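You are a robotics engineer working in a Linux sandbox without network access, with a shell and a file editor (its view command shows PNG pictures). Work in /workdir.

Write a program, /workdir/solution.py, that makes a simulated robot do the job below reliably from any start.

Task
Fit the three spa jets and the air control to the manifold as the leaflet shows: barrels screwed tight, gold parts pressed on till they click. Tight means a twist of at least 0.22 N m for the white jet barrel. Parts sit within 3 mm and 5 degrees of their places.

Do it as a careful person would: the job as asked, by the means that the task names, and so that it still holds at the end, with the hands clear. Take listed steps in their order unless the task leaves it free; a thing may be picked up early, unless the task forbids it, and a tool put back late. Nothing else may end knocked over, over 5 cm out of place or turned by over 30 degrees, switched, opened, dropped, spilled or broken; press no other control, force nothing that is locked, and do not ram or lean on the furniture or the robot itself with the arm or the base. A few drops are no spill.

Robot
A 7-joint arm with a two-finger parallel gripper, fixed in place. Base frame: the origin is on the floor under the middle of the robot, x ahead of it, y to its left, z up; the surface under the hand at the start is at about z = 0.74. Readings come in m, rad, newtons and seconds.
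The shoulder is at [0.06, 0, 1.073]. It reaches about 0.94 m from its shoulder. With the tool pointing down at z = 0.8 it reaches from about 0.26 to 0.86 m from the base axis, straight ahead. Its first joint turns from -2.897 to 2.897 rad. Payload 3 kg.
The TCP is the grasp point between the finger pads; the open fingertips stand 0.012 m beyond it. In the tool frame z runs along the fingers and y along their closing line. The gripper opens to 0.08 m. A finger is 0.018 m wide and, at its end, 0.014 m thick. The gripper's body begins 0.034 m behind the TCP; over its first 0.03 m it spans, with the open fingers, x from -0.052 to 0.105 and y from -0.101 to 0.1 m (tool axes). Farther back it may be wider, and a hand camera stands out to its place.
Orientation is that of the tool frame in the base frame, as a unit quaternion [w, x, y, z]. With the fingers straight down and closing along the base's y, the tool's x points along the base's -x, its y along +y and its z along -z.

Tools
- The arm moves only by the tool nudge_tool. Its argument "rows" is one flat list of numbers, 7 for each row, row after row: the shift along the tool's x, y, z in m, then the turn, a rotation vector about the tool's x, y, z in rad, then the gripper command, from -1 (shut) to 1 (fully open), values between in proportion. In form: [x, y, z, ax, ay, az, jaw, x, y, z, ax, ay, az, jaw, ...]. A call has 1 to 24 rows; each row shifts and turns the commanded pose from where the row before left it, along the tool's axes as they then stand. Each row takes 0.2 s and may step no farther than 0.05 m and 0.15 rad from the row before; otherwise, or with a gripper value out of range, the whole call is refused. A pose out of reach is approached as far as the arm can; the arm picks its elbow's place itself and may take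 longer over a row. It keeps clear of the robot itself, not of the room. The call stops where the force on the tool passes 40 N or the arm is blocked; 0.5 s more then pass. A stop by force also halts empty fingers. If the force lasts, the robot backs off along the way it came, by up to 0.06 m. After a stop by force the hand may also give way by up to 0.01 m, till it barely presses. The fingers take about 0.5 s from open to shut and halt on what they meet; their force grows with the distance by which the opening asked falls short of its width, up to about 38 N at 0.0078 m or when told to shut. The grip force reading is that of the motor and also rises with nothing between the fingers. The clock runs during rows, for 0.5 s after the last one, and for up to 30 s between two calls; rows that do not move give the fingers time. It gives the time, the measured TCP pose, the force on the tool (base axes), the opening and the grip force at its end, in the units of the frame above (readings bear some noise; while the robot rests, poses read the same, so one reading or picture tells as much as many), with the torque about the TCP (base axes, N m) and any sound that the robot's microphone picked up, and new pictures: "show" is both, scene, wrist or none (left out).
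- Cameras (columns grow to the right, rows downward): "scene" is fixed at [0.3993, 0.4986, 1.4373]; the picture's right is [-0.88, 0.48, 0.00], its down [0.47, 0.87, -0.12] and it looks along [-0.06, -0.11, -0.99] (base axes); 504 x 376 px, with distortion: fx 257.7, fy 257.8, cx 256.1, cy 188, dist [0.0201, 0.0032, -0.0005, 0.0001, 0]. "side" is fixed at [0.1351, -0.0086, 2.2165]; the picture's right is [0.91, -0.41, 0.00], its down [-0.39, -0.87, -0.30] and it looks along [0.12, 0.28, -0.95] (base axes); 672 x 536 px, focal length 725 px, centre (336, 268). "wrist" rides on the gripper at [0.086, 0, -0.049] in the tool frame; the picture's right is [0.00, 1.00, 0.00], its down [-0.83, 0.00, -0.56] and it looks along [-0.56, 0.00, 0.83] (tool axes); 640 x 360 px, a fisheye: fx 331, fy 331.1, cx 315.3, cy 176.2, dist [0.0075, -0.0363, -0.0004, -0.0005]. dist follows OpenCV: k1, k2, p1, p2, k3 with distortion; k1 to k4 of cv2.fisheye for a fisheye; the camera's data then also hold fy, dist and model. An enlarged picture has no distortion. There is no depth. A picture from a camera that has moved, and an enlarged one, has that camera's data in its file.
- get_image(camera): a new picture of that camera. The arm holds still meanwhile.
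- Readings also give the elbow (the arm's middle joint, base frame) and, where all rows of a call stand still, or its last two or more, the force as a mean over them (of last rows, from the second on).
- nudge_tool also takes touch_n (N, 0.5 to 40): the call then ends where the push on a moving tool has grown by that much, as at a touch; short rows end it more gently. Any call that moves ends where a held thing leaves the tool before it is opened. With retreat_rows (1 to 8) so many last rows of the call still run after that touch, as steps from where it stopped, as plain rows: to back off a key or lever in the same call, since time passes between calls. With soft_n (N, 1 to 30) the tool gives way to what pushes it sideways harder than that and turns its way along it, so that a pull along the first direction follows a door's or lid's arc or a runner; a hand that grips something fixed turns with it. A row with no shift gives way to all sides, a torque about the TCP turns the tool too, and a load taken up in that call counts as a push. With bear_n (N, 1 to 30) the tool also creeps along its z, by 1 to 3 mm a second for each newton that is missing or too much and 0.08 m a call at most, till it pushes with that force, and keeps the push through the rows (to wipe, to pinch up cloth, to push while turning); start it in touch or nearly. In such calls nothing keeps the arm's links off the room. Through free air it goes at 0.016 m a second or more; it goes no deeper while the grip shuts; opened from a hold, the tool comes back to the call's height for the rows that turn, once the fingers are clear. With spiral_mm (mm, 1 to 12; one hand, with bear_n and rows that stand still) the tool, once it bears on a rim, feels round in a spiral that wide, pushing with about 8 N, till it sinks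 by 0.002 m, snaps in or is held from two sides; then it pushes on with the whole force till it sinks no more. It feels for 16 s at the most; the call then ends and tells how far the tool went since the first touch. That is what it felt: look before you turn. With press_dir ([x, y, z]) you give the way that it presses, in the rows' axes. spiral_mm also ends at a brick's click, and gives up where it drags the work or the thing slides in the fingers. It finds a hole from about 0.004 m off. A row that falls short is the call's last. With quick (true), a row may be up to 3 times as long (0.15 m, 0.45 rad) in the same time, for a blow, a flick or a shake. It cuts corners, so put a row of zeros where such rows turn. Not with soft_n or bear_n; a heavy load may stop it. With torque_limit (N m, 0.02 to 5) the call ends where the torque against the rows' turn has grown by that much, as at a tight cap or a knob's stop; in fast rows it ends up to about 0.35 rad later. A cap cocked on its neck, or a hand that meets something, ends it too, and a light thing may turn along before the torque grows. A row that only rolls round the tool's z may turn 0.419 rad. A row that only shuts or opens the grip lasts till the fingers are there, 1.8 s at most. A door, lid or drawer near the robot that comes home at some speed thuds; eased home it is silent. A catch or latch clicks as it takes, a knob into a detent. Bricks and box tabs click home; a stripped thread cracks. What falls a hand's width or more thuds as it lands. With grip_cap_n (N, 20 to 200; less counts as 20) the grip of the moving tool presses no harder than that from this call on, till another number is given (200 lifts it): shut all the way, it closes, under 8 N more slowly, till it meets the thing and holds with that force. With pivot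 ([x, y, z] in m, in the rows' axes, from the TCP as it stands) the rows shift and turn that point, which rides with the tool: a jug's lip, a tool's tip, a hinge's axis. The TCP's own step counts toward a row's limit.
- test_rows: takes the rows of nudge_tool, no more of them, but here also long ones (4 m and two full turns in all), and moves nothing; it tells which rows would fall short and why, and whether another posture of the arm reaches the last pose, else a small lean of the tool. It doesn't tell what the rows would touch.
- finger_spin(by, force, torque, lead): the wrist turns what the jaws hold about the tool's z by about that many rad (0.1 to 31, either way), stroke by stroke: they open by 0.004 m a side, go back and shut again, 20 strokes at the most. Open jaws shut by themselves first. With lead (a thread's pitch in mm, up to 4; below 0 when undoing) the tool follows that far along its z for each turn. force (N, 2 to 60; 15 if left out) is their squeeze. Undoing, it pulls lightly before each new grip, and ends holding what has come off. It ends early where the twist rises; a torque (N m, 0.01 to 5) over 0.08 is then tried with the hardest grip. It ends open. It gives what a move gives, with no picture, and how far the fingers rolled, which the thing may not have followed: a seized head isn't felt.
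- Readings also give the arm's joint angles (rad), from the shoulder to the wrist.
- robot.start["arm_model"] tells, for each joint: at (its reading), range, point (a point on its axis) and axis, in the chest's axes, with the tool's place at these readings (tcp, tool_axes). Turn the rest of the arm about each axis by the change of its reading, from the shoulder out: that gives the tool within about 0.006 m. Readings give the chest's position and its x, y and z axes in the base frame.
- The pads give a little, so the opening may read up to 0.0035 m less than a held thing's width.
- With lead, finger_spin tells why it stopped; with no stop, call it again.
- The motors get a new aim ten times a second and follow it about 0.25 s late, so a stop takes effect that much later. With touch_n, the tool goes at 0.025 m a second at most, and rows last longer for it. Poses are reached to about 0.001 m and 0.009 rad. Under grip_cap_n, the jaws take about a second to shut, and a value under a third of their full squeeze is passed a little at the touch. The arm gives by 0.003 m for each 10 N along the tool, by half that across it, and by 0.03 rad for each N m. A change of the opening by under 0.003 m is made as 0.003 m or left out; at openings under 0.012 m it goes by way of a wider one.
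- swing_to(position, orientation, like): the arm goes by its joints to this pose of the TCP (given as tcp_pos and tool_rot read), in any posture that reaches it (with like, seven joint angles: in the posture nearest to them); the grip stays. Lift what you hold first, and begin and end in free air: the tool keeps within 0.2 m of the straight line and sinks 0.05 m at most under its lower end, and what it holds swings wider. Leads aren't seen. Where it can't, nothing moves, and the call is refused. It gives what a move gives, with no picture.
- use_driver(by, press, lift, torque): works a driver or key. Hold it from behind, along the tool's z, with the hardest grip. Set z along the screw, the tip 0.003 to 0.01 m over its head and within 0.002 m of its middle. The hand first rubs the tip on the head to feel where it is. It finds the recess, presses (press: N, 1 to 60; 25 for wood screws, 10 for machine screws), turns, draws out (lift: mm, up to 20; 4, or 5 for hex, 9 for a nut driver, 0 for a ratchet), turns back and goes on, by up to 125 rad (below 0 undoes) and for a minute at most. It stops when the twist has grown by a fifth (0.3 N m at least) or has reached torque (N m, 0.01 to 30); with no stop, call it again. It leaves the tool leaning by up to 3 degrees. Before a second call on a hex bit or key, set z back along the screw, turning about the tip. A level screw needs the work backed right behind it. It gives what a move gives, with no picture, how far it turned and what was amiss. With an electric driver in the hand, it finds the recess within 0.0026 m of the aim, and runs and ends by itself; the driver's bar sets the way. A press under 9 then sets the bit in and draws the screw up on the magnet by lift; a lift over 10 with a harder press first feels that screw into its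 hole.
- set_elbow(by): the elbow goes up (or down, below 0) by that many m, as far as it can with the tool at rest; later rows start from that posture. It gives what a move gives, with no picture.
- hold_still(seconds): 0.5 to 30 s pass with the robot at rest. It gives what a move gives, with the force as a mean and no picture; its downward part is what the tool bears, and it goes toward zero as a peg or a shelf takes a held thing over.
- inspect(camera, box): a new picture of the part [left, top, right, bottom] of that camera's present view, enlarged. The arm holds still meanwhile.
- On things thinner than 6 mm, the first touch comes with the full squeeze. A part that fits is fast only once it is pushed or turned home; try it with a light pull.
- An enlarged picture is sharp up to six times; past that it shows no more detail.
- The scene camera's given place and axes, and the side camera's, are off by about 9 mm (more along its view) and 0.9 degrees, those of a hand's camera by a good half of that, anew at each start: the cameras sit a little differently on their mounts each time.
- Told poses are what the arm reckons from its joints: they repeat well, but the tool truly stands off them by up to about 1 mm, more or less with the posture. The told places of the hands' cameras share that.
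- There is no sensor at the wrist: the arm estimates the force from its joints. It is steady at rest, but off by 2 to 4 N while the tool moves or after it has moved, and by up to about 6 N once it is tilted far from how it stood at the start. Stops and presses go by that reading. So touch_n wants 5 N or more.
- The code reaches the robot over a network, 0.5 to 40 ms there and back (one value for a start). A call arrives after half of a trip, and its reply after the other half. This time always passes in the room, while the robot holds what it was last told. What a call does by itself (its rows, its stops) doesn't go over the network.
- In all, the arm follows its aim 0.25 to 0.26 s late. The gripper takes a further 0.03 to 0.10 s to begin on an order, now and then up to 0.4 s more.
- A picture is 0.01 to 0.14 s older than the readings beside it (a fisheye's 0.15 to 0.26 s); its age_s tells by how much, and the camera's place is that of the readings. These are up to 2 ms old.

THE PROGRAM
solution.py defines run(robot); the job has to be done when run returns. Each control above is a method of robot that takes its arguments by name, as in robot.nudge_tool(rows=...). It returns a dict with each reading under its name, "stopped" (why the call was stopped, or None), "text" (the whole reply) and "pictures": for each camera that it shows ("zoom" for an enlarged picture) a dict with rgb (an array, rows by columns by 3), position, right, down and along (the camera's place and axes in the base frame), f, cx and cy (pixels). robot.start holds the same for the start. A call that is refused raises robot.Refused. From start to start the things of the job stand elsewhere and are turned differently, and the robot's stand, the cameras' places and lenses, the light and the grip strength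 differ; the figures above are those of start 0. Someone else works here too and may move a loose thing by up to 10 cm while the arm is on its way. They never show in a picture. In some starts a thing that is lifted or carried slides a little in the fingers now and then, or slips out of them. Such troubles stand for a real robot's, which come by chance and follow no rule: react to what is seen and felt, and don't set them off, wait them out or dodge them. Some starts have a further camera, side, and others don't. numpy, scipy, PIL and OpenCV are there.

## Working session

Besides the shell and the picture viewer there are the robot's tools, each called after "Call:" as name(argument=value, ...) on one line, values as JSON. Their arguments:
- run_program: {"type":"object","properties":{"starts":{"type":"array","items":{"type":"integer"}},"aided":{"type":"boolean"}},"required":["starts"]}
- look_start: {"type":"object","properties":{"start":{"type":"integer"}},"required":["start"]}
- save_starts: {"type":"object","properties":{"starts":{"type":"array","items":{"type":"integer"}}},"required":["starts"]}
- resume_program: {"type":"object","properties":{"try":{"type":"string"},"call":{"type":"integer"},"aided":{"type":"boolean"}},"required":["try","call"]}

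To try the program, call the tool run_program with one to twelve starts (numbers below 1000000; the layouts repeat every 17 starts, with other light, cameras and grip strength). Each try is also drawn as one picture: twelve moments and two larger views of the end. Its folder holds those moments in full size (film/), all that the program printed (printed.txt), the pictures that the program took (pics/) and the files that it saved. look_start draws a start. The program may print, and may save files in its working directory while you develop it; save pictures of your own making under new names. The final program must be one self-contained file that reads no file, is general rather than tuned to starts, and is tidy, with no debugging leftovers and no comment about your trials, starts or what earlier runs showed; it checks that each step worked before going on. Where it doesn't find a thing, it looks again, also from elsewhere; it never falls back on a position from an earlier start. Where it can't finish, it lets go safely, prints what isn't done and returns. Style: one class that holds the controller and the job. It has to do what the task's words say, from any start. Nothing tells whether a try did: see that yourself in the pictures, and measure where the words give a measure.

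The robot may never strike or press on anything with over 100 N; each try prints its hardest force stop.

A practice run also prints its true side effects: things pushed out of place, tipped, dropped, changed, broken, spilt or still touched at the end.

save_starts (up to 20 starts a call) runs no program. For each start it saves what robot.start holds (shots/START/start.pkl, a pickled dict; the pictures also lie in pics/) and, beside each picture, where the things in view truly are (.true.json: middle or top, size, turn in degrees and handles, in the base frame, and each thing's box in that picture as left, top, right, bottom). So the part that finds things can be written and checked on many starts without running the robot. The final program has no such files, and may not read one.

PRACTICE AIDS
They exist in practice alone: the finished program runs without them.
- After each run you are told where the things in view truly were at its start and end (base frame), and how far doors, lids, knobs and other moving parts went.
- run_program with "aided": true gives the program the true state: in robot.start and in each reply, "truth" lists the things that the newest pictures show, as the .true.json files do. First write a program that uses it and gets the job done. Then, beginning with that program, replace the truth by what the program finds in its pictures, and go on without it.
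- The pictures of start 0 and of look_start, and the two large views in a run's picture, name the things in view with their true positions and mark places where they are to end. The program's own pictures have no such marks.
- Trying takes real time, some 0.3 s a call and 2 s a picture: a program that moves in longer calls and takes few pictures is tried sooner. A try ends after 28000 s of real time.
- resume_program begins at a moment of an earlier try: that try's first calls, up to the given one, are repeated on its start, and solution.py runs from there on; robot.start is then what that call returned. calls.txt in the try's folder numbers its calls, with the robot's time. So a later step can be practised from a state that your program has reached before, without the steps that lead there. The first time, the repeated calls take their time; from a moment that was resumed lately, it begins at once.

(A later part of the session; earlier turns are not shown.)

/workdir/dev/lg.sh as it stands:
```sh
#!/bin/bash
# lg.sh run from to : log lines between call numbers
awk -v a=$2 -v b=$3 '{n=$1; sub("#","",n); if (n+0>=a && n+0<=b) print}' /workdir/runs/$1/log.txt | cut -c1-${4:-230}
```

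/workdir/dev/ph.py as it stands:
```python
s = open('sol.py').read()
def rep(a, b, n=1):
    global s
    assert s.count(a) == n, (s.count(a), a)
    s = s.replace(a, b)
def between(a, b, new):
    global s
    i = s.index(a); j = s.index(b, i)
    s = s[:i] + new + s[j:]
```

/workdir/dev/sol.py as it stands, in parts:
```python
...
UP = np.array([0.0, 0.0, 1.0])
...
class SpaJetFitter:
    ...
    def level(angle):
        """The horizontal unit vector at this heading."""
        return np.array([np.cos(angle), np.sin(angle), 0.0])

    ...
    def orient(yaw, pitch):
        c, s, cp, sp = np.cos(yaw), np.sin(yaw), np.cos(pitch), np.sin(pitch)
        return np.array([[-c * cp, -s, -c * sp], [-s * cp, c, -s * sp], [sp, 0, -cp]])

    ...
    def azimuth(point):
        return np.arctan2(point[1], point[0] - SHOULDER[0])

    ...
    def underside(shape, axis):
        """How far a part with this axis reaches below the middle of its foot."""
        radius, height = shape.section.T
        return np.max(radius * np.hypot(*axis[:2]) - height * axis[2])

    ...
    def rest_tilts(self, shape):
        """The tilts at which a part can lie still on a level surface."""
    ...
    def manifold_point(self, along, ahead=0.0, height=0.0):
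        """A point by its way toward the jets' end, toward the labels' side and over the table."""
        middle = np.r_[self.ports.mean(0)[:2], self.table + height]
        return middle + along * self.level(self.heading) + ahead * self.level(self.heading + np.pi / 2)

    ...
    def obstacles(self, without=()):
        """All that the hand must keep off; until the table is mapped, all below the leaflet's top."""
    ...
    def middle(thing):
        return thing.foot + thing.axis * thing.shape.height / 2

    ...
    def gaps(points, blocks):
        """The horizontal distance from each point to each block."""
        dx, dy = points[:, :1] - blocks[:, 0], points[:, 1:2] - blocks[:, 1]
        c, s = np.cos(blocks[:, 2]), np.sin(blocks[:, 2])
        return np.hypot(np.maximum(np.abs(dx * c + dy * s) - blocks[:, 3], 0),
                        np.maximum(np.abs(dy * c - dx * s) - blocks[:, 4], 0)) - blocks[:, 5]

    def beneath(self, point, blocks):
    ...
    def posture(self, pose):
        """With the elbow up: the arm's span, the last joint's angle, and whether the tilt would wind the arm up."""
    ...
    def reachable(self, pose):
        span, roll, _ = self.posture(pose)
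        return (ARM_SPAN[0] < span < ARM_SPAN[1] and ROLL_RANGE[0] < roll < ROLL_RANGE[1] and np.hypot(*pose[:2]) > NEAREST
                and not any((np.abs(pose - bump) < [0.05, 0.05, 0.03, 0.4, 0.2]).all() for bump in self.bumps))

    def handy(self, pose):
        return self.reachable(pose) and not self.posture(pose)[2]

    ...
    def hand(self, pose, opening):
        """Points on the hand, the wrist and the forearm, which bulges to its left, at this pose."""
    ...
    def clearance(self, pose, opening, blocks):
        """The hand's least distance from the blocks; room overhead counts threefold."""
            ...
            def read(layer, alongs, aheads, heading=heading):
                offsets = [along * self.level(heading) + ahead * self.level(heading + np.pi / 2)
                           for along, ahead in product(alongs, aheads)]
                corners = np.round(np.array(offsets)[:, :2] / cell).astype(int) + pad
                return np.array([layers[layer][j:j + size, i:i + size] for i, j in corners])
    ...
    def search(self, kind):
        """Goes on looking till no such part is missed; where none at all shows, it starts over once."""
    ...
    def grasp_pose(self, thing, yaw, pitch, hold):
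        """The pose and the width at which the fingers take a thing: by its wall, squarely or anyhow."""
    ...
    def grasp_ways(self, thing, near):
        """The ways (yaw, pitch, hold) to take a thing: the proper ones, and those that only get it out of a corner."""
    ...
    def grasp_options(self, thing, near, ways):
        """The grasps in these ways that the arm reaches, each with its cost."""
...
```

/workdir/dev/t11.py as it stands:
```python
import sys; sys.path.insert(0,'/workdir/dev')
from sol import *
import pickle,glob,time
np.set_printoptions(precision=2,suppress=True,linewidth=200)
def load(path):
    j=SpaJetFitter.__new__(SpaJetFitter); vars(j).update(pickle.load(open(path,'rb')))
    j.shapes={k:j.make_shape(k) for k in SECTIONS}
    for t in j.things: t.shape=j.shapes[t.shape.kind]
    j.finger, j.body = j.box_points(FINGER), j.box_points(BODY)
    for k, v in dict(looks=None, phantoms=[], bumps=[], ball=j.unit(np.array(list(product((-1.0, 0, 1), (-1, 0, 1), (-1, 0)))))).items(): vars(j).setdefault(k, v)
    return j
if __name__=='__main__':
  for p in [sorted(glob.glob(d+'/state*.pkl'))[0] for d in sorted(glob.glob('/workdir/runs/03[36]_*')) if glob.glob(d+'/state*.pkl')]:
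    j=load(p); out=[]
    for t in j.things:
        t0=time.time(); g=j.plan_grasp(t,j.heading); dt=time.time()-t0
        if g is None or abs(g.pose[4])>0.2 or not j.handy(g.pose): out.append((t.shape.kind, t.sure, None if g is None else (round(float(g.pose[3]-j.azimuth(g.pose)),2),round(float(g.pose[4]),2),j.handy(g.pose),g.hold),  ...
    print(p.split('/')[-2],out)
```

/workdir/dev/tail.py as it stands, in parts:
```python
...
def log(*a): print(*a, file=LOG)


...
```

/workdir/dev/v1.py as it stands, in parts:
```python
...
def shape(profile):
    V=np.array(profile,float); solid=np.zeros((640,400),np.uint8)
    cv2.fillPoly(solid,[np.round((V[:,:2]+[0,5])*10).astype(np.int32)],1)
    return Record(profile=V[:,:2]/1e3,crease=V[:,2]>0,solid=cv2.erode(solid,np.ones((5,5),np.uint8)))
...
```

```bash
cd /workdir; dev/lg.sh 041_start14 0 290; ls runs/041_start14 | head -30
```

```text
resumed /workdir/runs/033_start14/state266.pkl
#266 t=0 ===== spout 3
#268 t=685 under [463.1 251.2 740. ]
#270 t=689 things - [] + [('spout?', [466, 246, 757])]
#275 t=705 loose spout s=0.67 d [ 1.5  1.5 -2.2] ax [105.7  10.4] true-off [-0.1  0.3 -1.4] tilt 101
#275 t=705 loose spout s=0.56 d [ 1.5  2.2 -2.5] ax [99.7 13.5] true-off [-0.2 -0.4 -1. ] tilt 101
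#275 t=705 SETBACK the fingers have no room round the spout
#275 t=705 ===== spout 3
#280 t=738 loose spout s=0.68 d [-0.2 -0.1 -0. ] ax [105.9  10.7] true-off [ 0.1  0.4 -1.3] tilt 101
#280 t=738 loose spout s=0.89 d [-0.3  0.3 -0.7] ax [101.1   7.4] true-off [ 0.1  0.  -0.7] tilt 101
#280 t=738 SETBACK the fingers have no room round the spout
#280 t=738 ===== spout 3
#285 t=774 loose spout s=0.67 d [-0.1 -0.3  0.6] ax [105.7  10.4] true-off [ 0.2  0.3 -1.3] tilt 101
#285 t=774 loose spout s=0.89 d [-0.1  0.2  0. ] ax [101.2   7.4] true-off [ 0.2 -0.2 -0.7] tilt 101
#285 t=774 SETBACK the fingers have no room round the spout
#285 t=774 ===== spout 3
#290 t=809 loose spout s=0.68 d [ 0.1 -0.4  0.9] ax [105.8  10.5] true-off [ 0.1  0.2 -1.6] tilt 101
#290 t=809 loose spout s=0.90 d [0.1 0.1 0.3] ax [101.1   7.4] true-off [ 0.2 -0.2 -1. ] tilt 101
#290 t=809 SETBACK the fingers have no room round the spout
#290 t=809 ===== spout 3
calls.txt
d275_loose1_spout.jpg
d275_loose_spout.jpg
d280_loose1_spout.jpg
d280_loose_spout.jpg
d285_loose1_spout.jpg
d285_loose_spout.jpg
d290_loose1_spout.jpg
d290_loose_spout.jpg
d295_loose1_spout.jpg
d295_loose_spout.jpg
d300_loose1_spout.jpg
d300_loose_spout.jpg
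d305_loose1_spout.jpg
d305_loose_spout.jpg
d310_loose1_spout.jpg
d310_loose_spout.jpg
d315_loose1_spout.jpg
d315_loose_spout.jpg
d320_loose1_spout.jpg
d320_loose_spout.jpg
d325_loose1_spout.jpg
d325_loose_spout.jpg
d330_loose1_spout.jpg
d330_loose_spout.jpg
d335_loose1_spout.jpg
d335_loose_spout.jpg
d340_loose1_spout.jpg
d340_loose_spout.jpg
film
```

```bash
cd /workdir; cat > dev/t20.py <<'EOF'
from t11 import *
j=load(sys.argv[1]); t=min(j.things,key=lambda t:np.linalg.norm(j.middle(t)-j.focus))
H=np.array([j.level(j.heading),j.level(j.heading+np.pi/2),UP])
print(t.shape.kind,H@(j.middle(t)-j.manifold_point(0))*1e3,H@t.axis,'azimuth-heading',j.azimuth(t.foot)-j.heading,'r',np.hypot(*t.foot[:2]))
for o in j.things:
    if o is not t and np.linalg.norm(o.foot-t.foot)<0.25: print('  ',o.shape.kind,H@(j.middle(o)-j.manifold_point(0))*1e3)
blocks=j.obstacles([t]); res=[]
for ways in j.grasp_ways(t,j.heading):
    for c,g in j.grasp_options(t,j.heading,ways):
        if g.opening-g.width>0.01: continue
        pts=j.hand(g.pose,g.opening); over=np.maximum(3*(pts[:,2:]-blocks[:,6]),blocks[:,7]-pts[:,2:]); d=np.maximum(j.gaps(pts,blocks),over)
        i,b=np.unravel_index(d.argmin(),d.shape); n=2*len(j.finger)
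        low=min(pts[:,2].min(),pts[n:,2].min()-0.004)-j.table
        res.append((d.min()+3*min(low-0.0005,0),g.hold,g.pose[3]-j.heading,g.pose[4],g.width*1e3,d.min()*1e3,low*1e3,(pts[i]-g.pose[:3])@j.orient(*g.pose[3:])*1e3,b,j.handy(g.pose)))
res.sort(key=lambda r:-r[0])
for r in res[:14]: print(r[1],np.array(r[2:7]),r[7],r[8],r[9])
EOF
cd dev; python3 t20.py ../runs/041_start14/state285.pkl
```

```text
spout [-104.04   38.83   13.7 ] [-0.6  -0.78 -0.19] azimuth-heading -1.7935959088200244 r 0.5139363296171419
   ring [  -2.77 -144.17   12.7 ]
   cap [-273.26   87.06   11.5 ]
   ring [-118.2   154.71   12.7 ]
anyhow [-4.36  0.3  36.54  0.    5.05] [ 9.   36.27 12.  ] 16 False
anyhow [-4.36  0.4  36.54  0.    4.23] [ 9.   36.27 12.  ] 16 False
anyhow [-4.36  0.5  36.54  0.    3.54] [ 9.   36.27 12.  ] 16 False
anyhow [-4.36  0.6  36.54  0.    2.97] [ 9.   29.27 12.  ] 16 False
anyhow [-4.36  0.7  36.54  0.    2.54] [ 9.   29.27 12.  ] 16 False
anyhow [-4.36  0.8  36.54  0.    2.24] [ 9.   29.27 12.  ] 16 False
anyhow [-4.19  0.6  36.87  0.    4.6 ] [ 0.   36.44 12.  ] 16 False
anyhow [-4.19  0.7  36.87  0.    4.15] [-0.   36.44 12.  ] 16 False
anyhow [-4.01  0.6  36.37  0.    3.15] [-0.   29.19 12.  ] 16 False
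anyhow [-4.01  0.7  36.37  0.    2.78] [-0.   29.19 12.  ] 16 False
anyhow [-4.01  0.8  36.37  0.    2.52] [ 0.   29.19 12.  ] 16 False
anyhow [-3.84  0.7  35.66  0.    2.55] [-9.   35.83 12.  ] 17 False
anyhow [-3.84  0.8  35.66  0.    2.4 ] [-9.   35.83 12.  ] 17 False
anyhow [-3.67  0.8  35.97  0.    3.59] [-9.   35.99 -2.  ] 16 False
```

View /workdir/runs/041_start14/d280_loose_spout.jpg

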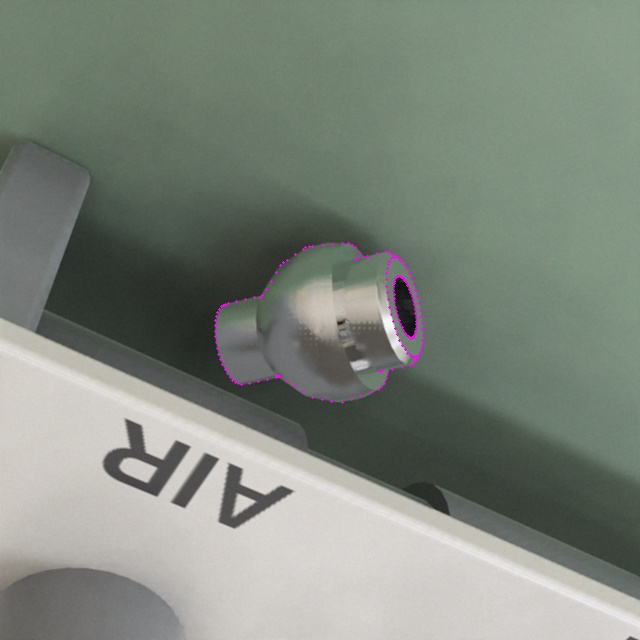

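```bash
cd /workdir; cat > dev/t20.py <<'EOF'
from t11 import *
j=load(sys.argv[1]); t=min(j.things,key=lambda t:np.linalg.norm(j.middle(t)-j.focus))
H=np.array([j.level(j.heading),j.level(j.heading+np.pi/2),UP])
print(t.shape.kind,H@(j.middle(t)-j.manifold_point(0))*1e3,H@t.axis,'azimuth-heading',j.azimuth(t.foot)-j.heading,'r',np.hypot(*t.foot[:2]))
blocks=j.obstacles([t])
for yaw,pitches in ((1.4,(.5,.7,.9)),(1.57,(.5,.6,.7,.8,.9)),(1.75,(.7,.9)),(-1.57,(-.3,-.4,-.5,-.6,-.7)),(-4.71,(.7,.8))):
  for pitch in pitches:
    pose,w=j.grasp_pose(t,j.heading+yaw,pitch,'anyhow')
    pts=j.hand(pose,w+0.008); over=np.maximum(3*(pts[:,2:]-blocks[:,6]),blocks[:,7]-pts[:,2:]); d=np.maximum(j.gaps(pts,blocks),over)
    i,b=np.unravel_index(d.argmin(),d.shape); n=2*len(j.finger)
    low=min(pts[:,2].min(),pts[n:,2].min()-0.004)-j.table
    print(yaw,pitch,f'w {w*1e3:.0f} d {d.min()*1e3:.1f} low {low*1e3:.1f}',(pts[i]-pose[:3])@j.orient(*pose[3:])*1e3,b,np.array(j.posture(pose)),j.reachable(pose))
EOF
cd dev; python3 t20.py ../runs/041_start14/state285.pkl; python3 -c "
import pickle,glob
s=pickle.load(open(sorted(glob.glob('/workdir/shots/*/start.pkl'))[0],'rb'))
m=s['arm_model']
print({k:(v if k!='joints' else [(j['at'],j['range']) for j in v]) for k,v in m.items()} if isinstance(m,dict) else m)" | cut -c1-900
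```

```text
spout [-104.04   38.83   13.7 ] [-0.6  -0.78 -0.19] azimuth-heading -1.7935959088200244 r 0.5139363296171419
1.4 0.5 w 30 d -0.4 low 1.0 [ 30.   -72.14 -45.  ] 4 [ 0.35 -3.38  1.  ] True
1.4 0.7 w 30 d 0.0 low 1.0 [  9.   -33.03  12.  ] 16 [ 0.35 -3.39  1.  ] True
1.4 0.9 w 30 d -3.2 low -1.3 [-52.  32. -72.] 46 [ 0.37 -3.34  1.  ] True
1.57 0.5 w 33 d 0.0 low 1.0 [ 11.    46.53 -19.33] 18 [ 0.35 -3.96  1.  ] False
1.57 0.6 w 33 d 0.0 low 1.0 [ 11.    46.53 -12.  ] 18 [ 0.35 -3.98  1.  ] False
1.57 0.7 w 33 d 0.0 low 1.0 [ 11.    46.53 -12.  ] 18 [ 0.35 -3.95  1.  ] False
1.57 0.8 w 33 d 0.6 low 1.0 [ 11.    46.53 -12.  ] 18 [ 0.36 -3.89  1.  ] False
1.57 0.9 w 33 d -1.0 low -1.3 [-52.    13.71 -72.  ] 46 [ 0.37 -3.79  1.  ] False
1.75 0.7 w 35 d 0.0 low 1.4 [  3.67  47.64 -12.  ] 18 [ 0.35 -4.42  1.  ] False
1.75 0.9 w 35 d -2.2 low -1.2 [-52.    -4.57 -72.  ] 46 [ 0.36 -4.22  1.  ] False
-1.57 -0.3 w 33 d -10.8 low 2.7 [-52.   -22.86 -45.  ] 0 [ 0.36 -0.65  1.  ] True
-1.57 -0.4 w 33 d -15.8 low 1.6 [108. -14. -50.] 46 [ 0.35 -0.75  1.  ] True
-1.57 -0.5 w 33 d -25.4 low 1.0 [108. -14. -50.] 46 [ 0.35 -0.82  1.  ] True
-1.57 -0.6 w 33 d -27.5 low -7.7 [ 99.25 -14.   -58.25] 46 [ 0.35 -0.84  1.  ] True
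-1.57 -0.7 w 33 d -27.4 low -19.4 [108. -14. -50.] 46 [ 0.35 -0.81  1.  ] True
-4.71 0.7 w 33 d 0.0 low 1.0 [ 11.    46.55 -12.  ] 18 [0.35 2.32 1.  ] False
-4.71 0.8 w 33 d 0.5 low 1.0 [ 11.    46.55 -12.  ] 18 [0.36 2.39 1.  ] False
{'at': [1.29748, -0.23213, 0.0089, 2.33682, 0.00262, 1.0376, 1.30673], 'range': [[-2.86234, 2.86234], [-1.72788, 1.72788], [-2.86234, 2.86234], [0.10472, 3.03687], [-2.86234, 2.86234], [-0.57596, 3.12414], [-3.64774, 2.07694]], 'point': [[0.06, 0.0, 0.0], [0.06, 0.0, 0.0], [0.0404, -0.07, 0.3075], [0.0613, 0.0075, 0.3265], [0.159, 0.367, 0.2022], [0.159, 0.367, 0.2022], [0.1821, 0.4519, 0.0951]], 'axis': [[0.0, 0.0, 1.0], [-0.9629, 0.2699, 0.0], [-0.0621, -0.2216, 0.9732], [-0.9652, 0.2615, -0.002], [0.2261, 0.8307, -0.5088], [-0.9649, 0.2628, 0.0002], [-0.0003, -0.0006, -1.0]], 'slides': [False, False, False, False, False, False, False], 'tcp': [0.1821, 0.4518, -0.0049], 'tool_axes': [[-1.0, 0.0019, 0.0003], [0.0019, 1.0, -0.0006], [-0.0003, -0.0006, -1.0]]}
```

Call:
resume_program(try="033_start0", call=159, aided=true)

```text
start 0: the program ran to its end; ended at 1726 s after 433 calls; force stops 0; side effects: none; picture: runs/042_start0/film.png
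truly, at the start (base frame, m): black gasket middle [0.207, 0.348, 0.76], turned -15.0 degrees; blue nozzle middle [0.062, 0.459, 0.754], turned -35.0 degrees; silver ball spout middle [0.665, 0.045, 0.756], turned -129.0 degrees; black gasket middle [0.228, 0.425, 0.76], turned -15.0 degrees; blue nozzle middle [0.431, 0.459, 0.754], turned -23.0 degrees; silver ball spout middle [0.631, -0.072, 0.756], turned -118.0 degrees; black gasket middle [0.248, 0.503, 0.76], turned -15.0 degrees; blue nozzle middle [0.305, 0.612, 0.754], turned 34.0 degrees; silver ball spout middle [0.547, 0.434, 0.756], turned -144.0 degrees; red air spool middle [0.773, 0.301, 0.76], turned 47.0 degrees; white jet barrel middle [0.097, 0.676, 0.763], turned -88.0 degrees; gold face ring middle [0.354, 0.234, 0.752], turned 128.0 degrees; white jet barrel middle [0.003, 0.575, 0.763], turned -66.0 degrees; gold face ring middle [0.467, 0.166, 0.752], turned -51.0 degrees; white jet barrel middle [0.152, 0.759, 0.763], turned -80.0 degrees; gold face ring middle [0.783, 0.158, 0.752], turned 145.0 degrees
truly, at the end (base frame, m): 
The spout for port 2: no spout could be taken upright.
The spout for port 2: the fingers have no room round the spout.
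The spout for port 2: no spout could be taken upright.
The spout for port 2: no spout could be taken upright.
The spout for port 2: no spout could be taken upright.
The spout for port 2: no spout could be taken upright.
The spout for port 2: no spout could be taken upright.
The spout for port 2: the spout is no longer where it was.
The spout for port 2: the spout is no longer where it was.
The spout for port 2: the fingers missed the spout.
The spout for port 2: the fingers missed the spout.
The spout for port 2: the fingers missed the spout.
The spout for port 2: the fingers missed the spout.
The spout for port 2: the fingers missed the spout.
```

Call:
resume_program(try="033_start7", call=342, aided=true)

```text
start 7: the program ran to its end; ended at 952 s after 51 calls; force stops 0; side effects: none; picture: runs/043_start7/film.png
truly, at the start (base frame, m): black gasket middle [0.575, -0.127, 0.76], turned -132.0 degrees; blue nozzle middle [0.36, -0.135, 0.754], turned 26.0 degrees; silver ball spout middle [0.259, -0.361, 0.756], turned -19.0 degrees; black gasket middle [0.635, -0.181, 0.76], turned -132.0 degrees; blue nozzle middle [0.505, -0.069, 0.754], turned -51.0 degrees; silver ball spout middle [0.451, -0.366, 0.756], turned -70.0 degrees; black gasket middle [0.694, -0.234, 0.76], turned -132.0 degrees; blue nozzle middle [0.538, -0.319, 0.754], turned 121.0 degrees; silver ball spout middle [0.35, -0.447, 0.756], turned 88.0 degrees; red air spool middle [0.079, -0.555, 0.76], turned -169.0 degrees; white jet barrel middle [0.411, -0.181, 0.763], turned 72.0 degrees; gold face ring middle [0.048, -0.486, 0.752], turned -146.0 degrees; white jet barrel middle [0.665, -0.039, 0.763], turned 10.0 degrees; gold face ring middle [0.176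, -0.327, 0.752], turned 135.0 degrees; white jet barrel middle [0.849, -0.152, 0.763], turned 100.0 degrees; gold face ring middle [0.146, -0.698, 0.752], turned -162.0 degrees
truly, at the end (base frame, m): black gasket middle [0.356, -0.345, 0.804], turned -140.0 degrees; silver ball spout middle [0.415, -0.286, 0.86], turned 71.0 degrees; silver ball spout middle [0.357, -0.344, 0.86], turned -148.0 degrees; silver ball spout middle [0.472, -0.227, 0.86], turned -2.0 degrees; red air spool middle [0.299, -0.402, 0.826], turned 70.0 degrees; white jet barrel middle [0.356, -0.344, 0.829], turned 152.0 degrees; gold face ring middle [0.414, -0.286, 0.855], turned -155.0 degrees; white jet barrel middle [0.414, -0.286, 0.829], turned 123.0 degrees; gold face ring middle [0.356, -0.344, 0.855], turned 175.0 degrees; white jet barrel middle [0.472, -0.228, 0.829], turned 89.0 degrees; gold face ring middle [0.472, -0.228, 0.855], turned -161.0 degrees; gold air knob middle [0.299, -0.402, 0.846], turned 57.0 degrees; spa jet leaflet middle [0.575, -0.587, 0.873], turned -127.0 degrees
```

Call:
resume_program(try="033_start10", call=269, aided=true)

```text
start 10: the program ran to its end; ended at 788 s after 44 calls; force stops 0; side effects: none; picture: runs/044_start10/film.png
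truly, at the start (base frame, m): black gasket middle [0.46, -0.041, 0.76], turned -131.0 degrees; blue nozzle middle [0.544, 0.038, 0.754], turned -44.0 degrees; silver ball spout middle [0.3, -0.213, 0.756], turned -35.0 degrees; black gasket middle [0.52, -0.093, 0.76], turned -131.0 degrees; blue nozzle middle [0.535, 0.099, 0.754], turned 178.0 degrees; silver ball spout middle [0.096, -0.38, 0.756], turned 57.0 degrees; black gasket middle [0.58, -0.146, 0.76], turned -131.0 degrees; blue nozzle middle [0.688, -0.085, 0.754], turned 93.0 degrees; silver ball spout middle [-0.031, -0.633, 0.756], turned 171.0 degrees; red air spool middle [0.189, -0.614, 0.76], turned 161.0 degrees; white jet barrel middle [0.792, -0.001, 0.763], turned -7.0 degrees; gold face ring middle [0.188, -0.452, 0.752], turned -6.0 degrees; white jet barrel middle [0.397, -0.158, 0.763], turned 98.0 degrees; gold face ring middle [0.326, -0.628, 0.752], turned -128.0 degrees; white jet barrel middle [0.639, 0.072, 0.763], turned 75.0 degrees; gold face ring middle [0.088, -0.698, 0.752], turned -12.0 degrees
truly, at the end (base frame, m): black gasket middle [0.472, -0.228, 0.804], turned -141.0 degrees; blue nozzle middle [0.414, -0.286, 0.824], turned -44.0 degrees; silver ball spout middle [0.356, -0.344, 0.86], turned -15.0 degrees; black gasket middle [0.356, -0.343, 0.804], turned -151.0 degrees; blue nozzle middle [0.472, -0.228, 0.824], turned 178.0 degrees; silver ball spout middle [0.414, -0.285, 0.86], turned 57.0 degrees; black gasket middle [0.414, -0.286, 0.804], turned -142.0 degrees; blue nozzle middle [0.356, -0.343, 0.824], turned 96.0 degrees; silver ball spout middle [-0.031, -0.633, 0.756], turned 171.0 degrees; red air spool middle [0.189, -0.614, 0.76], turned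 161.0 degrees; white jet barrel middle [0.472, -0.228, 0.829], turned -18.0 degrees; gold face ring middle [0.188, -0.452, 0.752], turned -6.0 degrees; white jet barrel middle [0.356, -0.344, 0.829], turned 13.0 degrees; gold face ring middle [0.326, -0.628, 0.752], turned -128.0 degrees; white jet barrel middle [0.414, -0.286, 0.829], turned 60.0 degrees; gold face ring middle [0.088, -0.698, 0.752], turned -12.0 degrees
```

```bash
cd /workdir; head -2 runs/042_start0/log.txt; sed -n '155,175p' runs/033_start0/calls.txt; grep '^15[0-9] ' runs/033_start0/joints.txt | cut -c1-60; dev/lg.sh 043_start7 0 999 170; dev/lg.sh 044_start10 0 290 170
```

```text
resumed /workdir/runs/033_start10/state269.pkl
#269 t=0 ===== spout 1
155 330.1 s nudge_tool
156 330.1 s inspect
157 331.0 s inspect
158 333.5 s nudge_tool
159 333.5 s inspect
160 348.3 s nudge_tool
161 348.3 s inspect
162 360.6 s nudge_tool
163 360.6 s inspect
164 361.5 s inspect
165 363.9 s nudge_tool
166 363.9 s inspect
167 378.4 s nudge_tool
168 378.4 s inspect
169 390.9 s nudge_tool
170 390.9 s inspect
171 391.8 s inspect
172 394.2 s nudge_tool
173 394.2 s inspect
174 410.4 s nudge_tool
175 410.4 s inspect
150 hold_still [0.251, 0.515, 0.783] [1.14, 0.84, 0.11, 1.55
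151 nudge_tool [0.231, 0.531, 0.952] [0.91, 0.19, 0.36, 2.17
153 nudge_tool [0.163, 0.605, 1.102] [1.14, 0.36, 0.43, 1.51
155 nudge_tool [0.228, 0.564, 0.896] [0.95, 0.38, 0.34, 2.07
158 nudge_tool [0.269, 0.477, 0.884] [0.81, 0.23, 0.34, 2.33
resumed /workdir/runs/033_start7/state342.pkl
#342 t=0 ===== spool 0
#344 t=867 things - [] + [('spool?', [98, -569, 760])]
#349 t=874 loose spool s=0.96 d [ 0.7 -0.5 -6. ] ax [ 74.6 -74.6] true-off [-0.1  0.5  0.9] tilt 75
#351 t=881 up spool s=0.80 d [-1.   2.5  0. ] ax [ 14.6 -53.3] true-off [ 0.8 -2.1  0.9] tilt 75
#351 t=881 take spool [  91.6 -551.2  749.8] s=0.96 square yaw 1.84 pitch -0.40 room 60
#354 t=886 held [-16.4   0.   17.1] w=26.7
#356 t=891 hand spool s=0.97 d [ 0.4  0.  -1.1] ax [ 0.2 -0.1] true-off [-1.1  0.  -1.1] tilt 0
#360 t=897 set down [  85.9 -585.1  760.6] tilt 0 pitch 0.90
#362 t=901 things - [('spool?', [86, -585, 761])] + [('spool', [85, -586, 760])]
#365 t=904 loose spool s=0.95 d [0.1 0.2 0.5] ax [  0.1 160.3] true-off [-0.2  0.4 -0.6] tilt 0
#367 t=910 up spool s=0.97 d [0.3 0.7 0. ] ax [-0.  0.] true-off [-0.5 -0.3 -0.6] tilt 0
#367 t=910 take spool [  85.5 -584.7  740.7] s=0.95 square yaw 0.78 pitch 0.00 room 60
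#370 t=915 held [-0.1  0.  29.4] w=26.5
#372 t=919 hand spool s=0.90 d [ 0.   0.1 -0.5] ax [0.2 0. ] true-off [-0.3 -0.3 -0.6] tilt 0
#374 t=923 inserted true-off [ 0.5 -0.3 -0.7] tilt 0 [0.3 0.2 0.4] F [0.6, -0.9, 4.6]
#378 t=928 port spool s=0.94 d [ 0.  -0.2  0.6] ax [-0.  -0.1] true-off [ 0.4 -0.1 -1.4] tilt 0
#378 t=928 OK spool 0
#378 t=928 ===== cap 0
#382 t=934 up cap s=0.94 d [-0.1  0.3 -0. ] ax [-0.  0.] true-off [ 0.2  0.5 -0.6] tilt 0
#382 t=934 take cap [ 157.2 -425.1  739.6] s=0.81 square yaw 0.79 pitch 0.00 room 21
#385 t=939 held [-0.2  0.  15. ] w=38.1
#387 t=943 hand cap s=0.91 d [ 0.6 -0.  -0.6] ax [-0.  0.] true-off [ 0.2 -0.   0.1] tilt 0
   #389 nudge_tool {'touch_n': 10} ['stopped in row 7: TOUCH'] F [0.4, 0.0, 1.8] z 849.9
#389 t=946 inserted true-off [ 0.5 -0.3  1.4] tilt 0 [ 0.7 -0.9  1.4] F [0.4, 0.0, 1.8]
   #390 nudge_tool {'touch_n': 22} ['heard: snap', 'stopped in row 4: TOUCH'] F [-0.2, 0.0, 1.1] z 848.5
#390 t=948 pressed -1.4
#392 t=950 OK cap 0
#393 t=952 END
resumed /workdir/runs/033_start10/state269.pkl
#269 t=0 ===== spout 1
#274 t=698 loose spout s=0.00 d [ -4.2 -23.8  -3.3] ax [80.6 45.4] true-off [  4.6 189.3 -59. ] tilt 0
#274 t=698 loose spout s=0.00 d [ -5.  -23.1  -2.9] ax [  95.2 -134.4] true-off [  5.4 188.7 -59.4] tilt 0
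#274 t=698 REJECTED spout False [ 299.6 -378.5  818.3] true-off [  0.4 165.5 -62.3] tilt 0
#279 t=721 loose spout s=0.16 d [-28.9 -10.5  57.3] ax [ 83.5 -28.6] true-off [   2.2  201.8 -119.6] tilt 0
#279 t=721 loose spout s=0.15 d [-28.8 -10.3  56.6] ax [ 96.9 150.6] true-off [   2.1  201.6 -118.9] tilt 0
#279 t=721 REJECTED spout False [ 326.7 -404.3  818.3] true-off [-26.7 191.3 -62.3] tilt 0
#283 t=741 up spout s=0.91 d [0.1 0.7 0. ] ax [0. 0.] true-off [-0.6  0.1 -0.3] tilt 0
#283 t=741 take spout [ 299.9 -213.4  740.6] s=0.84 square yaw 0.44 pitch 0.00 room 18
#286 t=745 held [ 0.3  0.  37.4] w=13.8
#288 t=749 hand spout s=0.92 d [0.  0.1 0.1] ax [-0.1 -0.1] true-off [-0.4  0.2 -0.6] tilt 0
   #290 nudge_tool {'touch_n': 10} ['stopped in row 6: TOUCH'] F [-2.5, 3.4, 2.3] z 882.0
#290 t=752 inserted true-off [ 0.8  0.  -0.3] tilt 0 [ 0.2 -0.4  0.8] F [-2.5, 3.4, 2.3]
```

```bash
cd /workdir/dev; python3 - <<'EOF'
exec(open('ph.py').read())
rep('''        """The horizontal distance from each point to each block."""
''','''        """The horizontal distance from each point to each block, below 0 inside it."""
''')
rep('''        return np.hypot(np.maximum(np.abs(dx * c + dy * s) - blocks[:, 3], 0),
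                        np.maximum(np.abs(dy * c - dx * s) - blocks[:, 4], 0)) - blocks[:, 5]
''','''        beyond = np.abs([dx * c + dy * s, dy * c - dx * s]) - blocks.T[3:5, None]
        return np.hypot(*np.maximum(beyond, 0)) + np.minimum(beyond.max(0), 0) - blocks[:, 5]
''')
open('sol.py','w').write(s)
EOF
cat > t21.py <<'EOF'
from t11 import *
import re
rng=np.random.default_rng(int(sys.argv[1]))
dirs=sorted(glob.glob('/workdir/runs/033_*'))[int(sys.argv[1])::2]
for d in dirs:
  L=open(d+'/log.txt').read()
  for kind in ('nozzle','spout'):
    m=re.search(r'#(\d+) t=\d+ ===== '+kind+' 2',L)
    if not m: continue
    j=load(f'{d}/state{int(m[1]):03d}.pkl'); sh=j.shapes[kind]; j.held=None
    for _ in range(4):
        along,ahead=rng.uniform(-.13,.13),rng.choice([-1,1])*rng.uniform(.034,.08)
        tilt=[t for t in j.rest_tilts(sh) if 1<t<2.1]; tilt=rng.choice(tilt); ax=np.cos(tilt)*UP+np.sin(tilt)*j.level(rng.uniform(0,6.28))
        c=j.manifold_point(along,ahead); foot=c-ax*sh.height/2; foot[2]=j.table+j.underside(sh,ax)
        t=Record(shape=sh,foot=foot,axis=ax,sure=True)
        if any(np.linalg.norm((j.middle(o)-c)[:2])<o.shape.radius+0.018 for o in j.things): continue
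        opts=[g for ways in j.grasp_ways(t,j.heading) for _,g in j.grasp_options(t,j.heading,ways) if g.opening-g.width<0.01 and np.sign(g.pose[4])*np.sign(ahead)*np.sin(g.pose[3]-j.heading)>0.6]
        out=[]
        for without in ([],j.things):
            b=j.obstacles(without); r=[j.clearance(g.pose,g.opening,b) for g in opts]
            h=[x for x,g in zip(r,opts) if j.handy(g.pose)]
            out+=[max(h,default=-1)*1e3,max(r,default=-1)*1e3]
        near=j.level(j.heading+np.pi/2)@j.level(j.azimuth(c))*np.sign(ahead)
        print(d[-7:],kind,f'along {along*1e3:5.0f} ahead {abs(ahead)*1e3:3.0f} outward {near:5.2f} r {np.hypot(*c[:2]):.2f}',np.array(out).round(),flush=True)
EOF
(timeout 400 python3 t21.py 0 > /tmp/a0.txt & timeout 400 python3 t21.py 1 > /tmp/a1.txt; wait); cat /tmp/a0.txt /tmp/a1.txt | sort -k8,8n -k6,6n | awk '{print}' | cut -c1-110
```

```text
start15 nozzle along   -25 ahead  38 outward -1.00 r 0.56 [-6. -2. -6.  4.]
start11 spout along   -80 ahead  43 outward -1.00 r 0.55 [-5.  4. -5.  4.]
start15 spout along   -52 ahead  43 outward -1.00 r 0.55 [-14.  -1. -14.  -1.]
start15 nozzle along   -13 ahead  45 outward -1.00 r 0.55 [-6. -3. -2. 12.]
start14 spout along   -27 ahead  46 outward -1.00 r 0.50 [-14.  10. -14.  10.]
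start15 spout along   -35 ahead  63 outward -1.00 r 0.53 [-6. 18. -6. 25.]
start11 spout along   -59 ahead  64 outward -1.00 r 0.53 [-3. 18. -3. 27.]
start11 spout along   -92 ahead  65 outward -1.00 r 0.53 [ 2. 22.  2. 25.]
start13 nozzle along    48 ahead  66 outward -1.00 r 0.53 [ 3. 16.  3. 26.]
start14 spout along   -32 ahead  66 outward -1.00 r 0.49 [-1. 22. -1. 29.]
start16 spout along   -63 ahead  66 outward -1.00 r 0.48 [-0. 12. -0. 30.]
start10 nozzle along    11 ahead  72 outward -1.00 r 0.43 [ 2.  2.  2. 28.]
_start8 spout along     7 ahead  78 outward -1.00 r 0.47 [10. 32. 10. 32.]
start13 nozzle along    30 ahead  80 outward -1.00 r 0.52 [16. 28. 16. 34.]
start10 nozzle along    36 ahead  36 outward -0.99 r 0.47 [-4. -2. -4.  7.]
start16 spout along   -13 ahead  39 outward -0.99 r 0.51 [-11.  -1. -11.  -1.]
_start8 spout along   -53 ahead  40 outward -0.99 r 0.52 [-16.  -2. -16.  -2.]
_start1 nozzle along     3 ahead  41 outward -0.99 r 0.51 [-3. -2. -3. -0.]
start14 nozzle along    79 ahead  41 outward -0.99 r 0.50 [-5. -1. -5. 11.]
start14 nozzle along    87 ahead  44 outward -0.99 r 0.50 [-3. -1. -3. 15.]
_start9 spout along   -98 ahead  61 outward -0.99 r 0.49 [ 1. 12.  1. 16.]
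start13 spout along    -4 ahead  77 outward -0.99 r 0.53 [ 8. 29.  8. 29.]
_start8 spout along   -81 ahead  45 outward -0.98 r 0.52 [-9.  1. -9.  1.]
start14 nozzle along   103 ahead  61 outward -0.98 r 0.49 [-2.  2. -2. 17.]
start10 nozzle along    81 ahead  62 outward -0.98 r 0.45 [-2.  2. -2. 24.]
_start7 spout along   -91 ahead  75 outward -0.98 r 0.42 [ 0.  7. 12. 29.]
start10 nozzle along    93 ahead  68 outward -0.97 r 0.45 [ 1.  1.  6. 29.]
_start8 nozzle along   123 ahead  70 outward -0.97 r 0.48 [ 5. 22.  5. 22.]
_start1 nozzle along   -49 ahead  72 outward -0.97 r 0.50 [10. 26. 10. 27.]
start13 spout along   -95 ahead  58 outward -0.96 r 0.57 [-3. 13. -3. 13.]
start11 nozzle along    37 ahead  61 outward -0.96 r 0.55 [-1. 17. -1. 24.]
_start9 spout along    83 ahead  78 outward -0.96 r 0.47 [10. 30. 10. 32.]
start11 nozzle along    88 ahead  58 outward -0.93 r 0.57 [-2. 13. -2. 23.]
start11 spout along    92 ahead  74 outward -0.92 r 0.56 [ 2. 20.  2. 29.]
start16 nozzle along   129 ahead  46 outward  0.93 r 0.62 [-1. -1. -1. -1.]
_start1 spout along   -95 ahead  43 outward  0.96 r 0.62 [ 1.  1. 11. 11.]
start16 nozzle along    81 ahead  59 outward  0.96 r 0.62 [18. 18. 18. 18.]
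start13 nozzle along  -123 ahead  65 outward  0.96 r 0.70 [14. 14. 17. 17.]
start15 nozzle along    98 ahead  49 outward  0.97 r 0.65 [8. 8. 8. 8.]
_start1 spout along   -88 ahead  58 outward  0.97 r 0.63 [10. 10. 19. 19.]
_start9 nozzle along   112 ahead  73 outward  0.97 r 0.63 [19. 19. 19. 19.]
start16 nozzle along    40 ahead  74 outward  0.97 r 0.63 [29. 29. 29. 29.]
_start8 nozzle along  -110 ahead  44 outward  0.98 r 0.61 [4. 4. 4. 4.]
_start9 spout along    81 ahead  47 outward  0.98 r 0.60 [15. 15. 15. 15.]
_start1 nozzle along   -44 ahead  48 outward  0.98 r 0.61 [-0. -0. 15. 15.]
start11 nozzle along    32 ahead  62 outward  0.98 r 0.67 [ 6.  6. 21. 21.]
start16 spout along    22 ahead  67 outward  0.98 r 0.62 [5. 5. 5. 5.]
start13 spout along   -28 ahead  44 outward  0.99 r 0.65 [3. 3. 3. 3.]
_start8 nozzle along   -56 ahead  48 outward  0.99 r 0.60 [18. 18. 18. 18.]
_start7 spout along   -61 ahead  54 outward  0.99 r 0.55 [2. 2. 8. 8.]
_start7 nozzle along    67 ahead  58 outward  0.99 r 0.57 [ 2.  2. 19. 19.]
_start1 spout along   120 ahead  59 outward  0.99 r 0.60 [11. 11. 11. 11.]
start16 spout along   -32 ahead  65 outward  0.99 r 0.61 [-1. -1. -1. -1.]
_start9 nozzle along    57 ahead  69 outward  0.99 r 0.62 [27. 27. 27. 27.]
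start15 nozzle along  -108 ahead  70 outward  0.99 r 0.67 [ 0.  0. 23. 23.]
start14 spout along    86 ahead  72 outward  0.99 r 0.62 [23. 23. 24. 24.]
start15 spout along    31 ahead  78 outward  0.99 r 0.67 [20. 20. 23. 23.]
_start8 spout along     2 ahead  48 outward  1.00 r 0.59 [12. 12. 12. 12.]
start13 nozzle along    94 ahead  48 outward  1.00 r 0.64 [12. 12. 12. 12.]
start16 nozzle along  -102 ahead  51 outward  1.00 r 0.60 [8. 8. 8. 8.]
_start1 spout along    65 ahead  56 outward  1.00 r 0.60 [16. 16. 16. 16.]
start15 spout along   -16 ahead  57 outward  1.00 r 0.65 [11. 11. 11. 11.]
start13 spout along    19 ahead  61 outward  1.00 r 0.66 [17. 17. 17. 17.]
_start8 nozzle along    25 ahead  66 outward  1.00 r 0.61 [25. 25. 25. 25.]
_start7 nozzle along   -22 ahead  67 outward  1.00 r 0.56 [-2. -2. 22. 22.]
_start1 nozzle along    13 ahead  69 outward  1.00 r 0.62 [ 9.  9. 25. 25.]
start14 spout along    42 ahead  69 outward  1.00 r 0.61 [14. 14. 20. 20.]
_start7 spout along    -5 ahead  71 outward  1.00 r 0.57 [22. 22. 22. 22.]
start14 nozzle along    45 ahead  72 outward  1.00 r 0.62 [-2. -2. 30. 30.]
_start9 spout along    14 ahead  73 outward  1.00 r 0.62 [28. 28. 28. 28.]
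_start9 nozzle along   -63 ahead  75 outward  1.00 r 0.62 [30. 30. 30. 30.]
_start9 nozzle along   -40 ahead  78 outward  1.00 r 0.62 [32. 32. 32. 32.]
```

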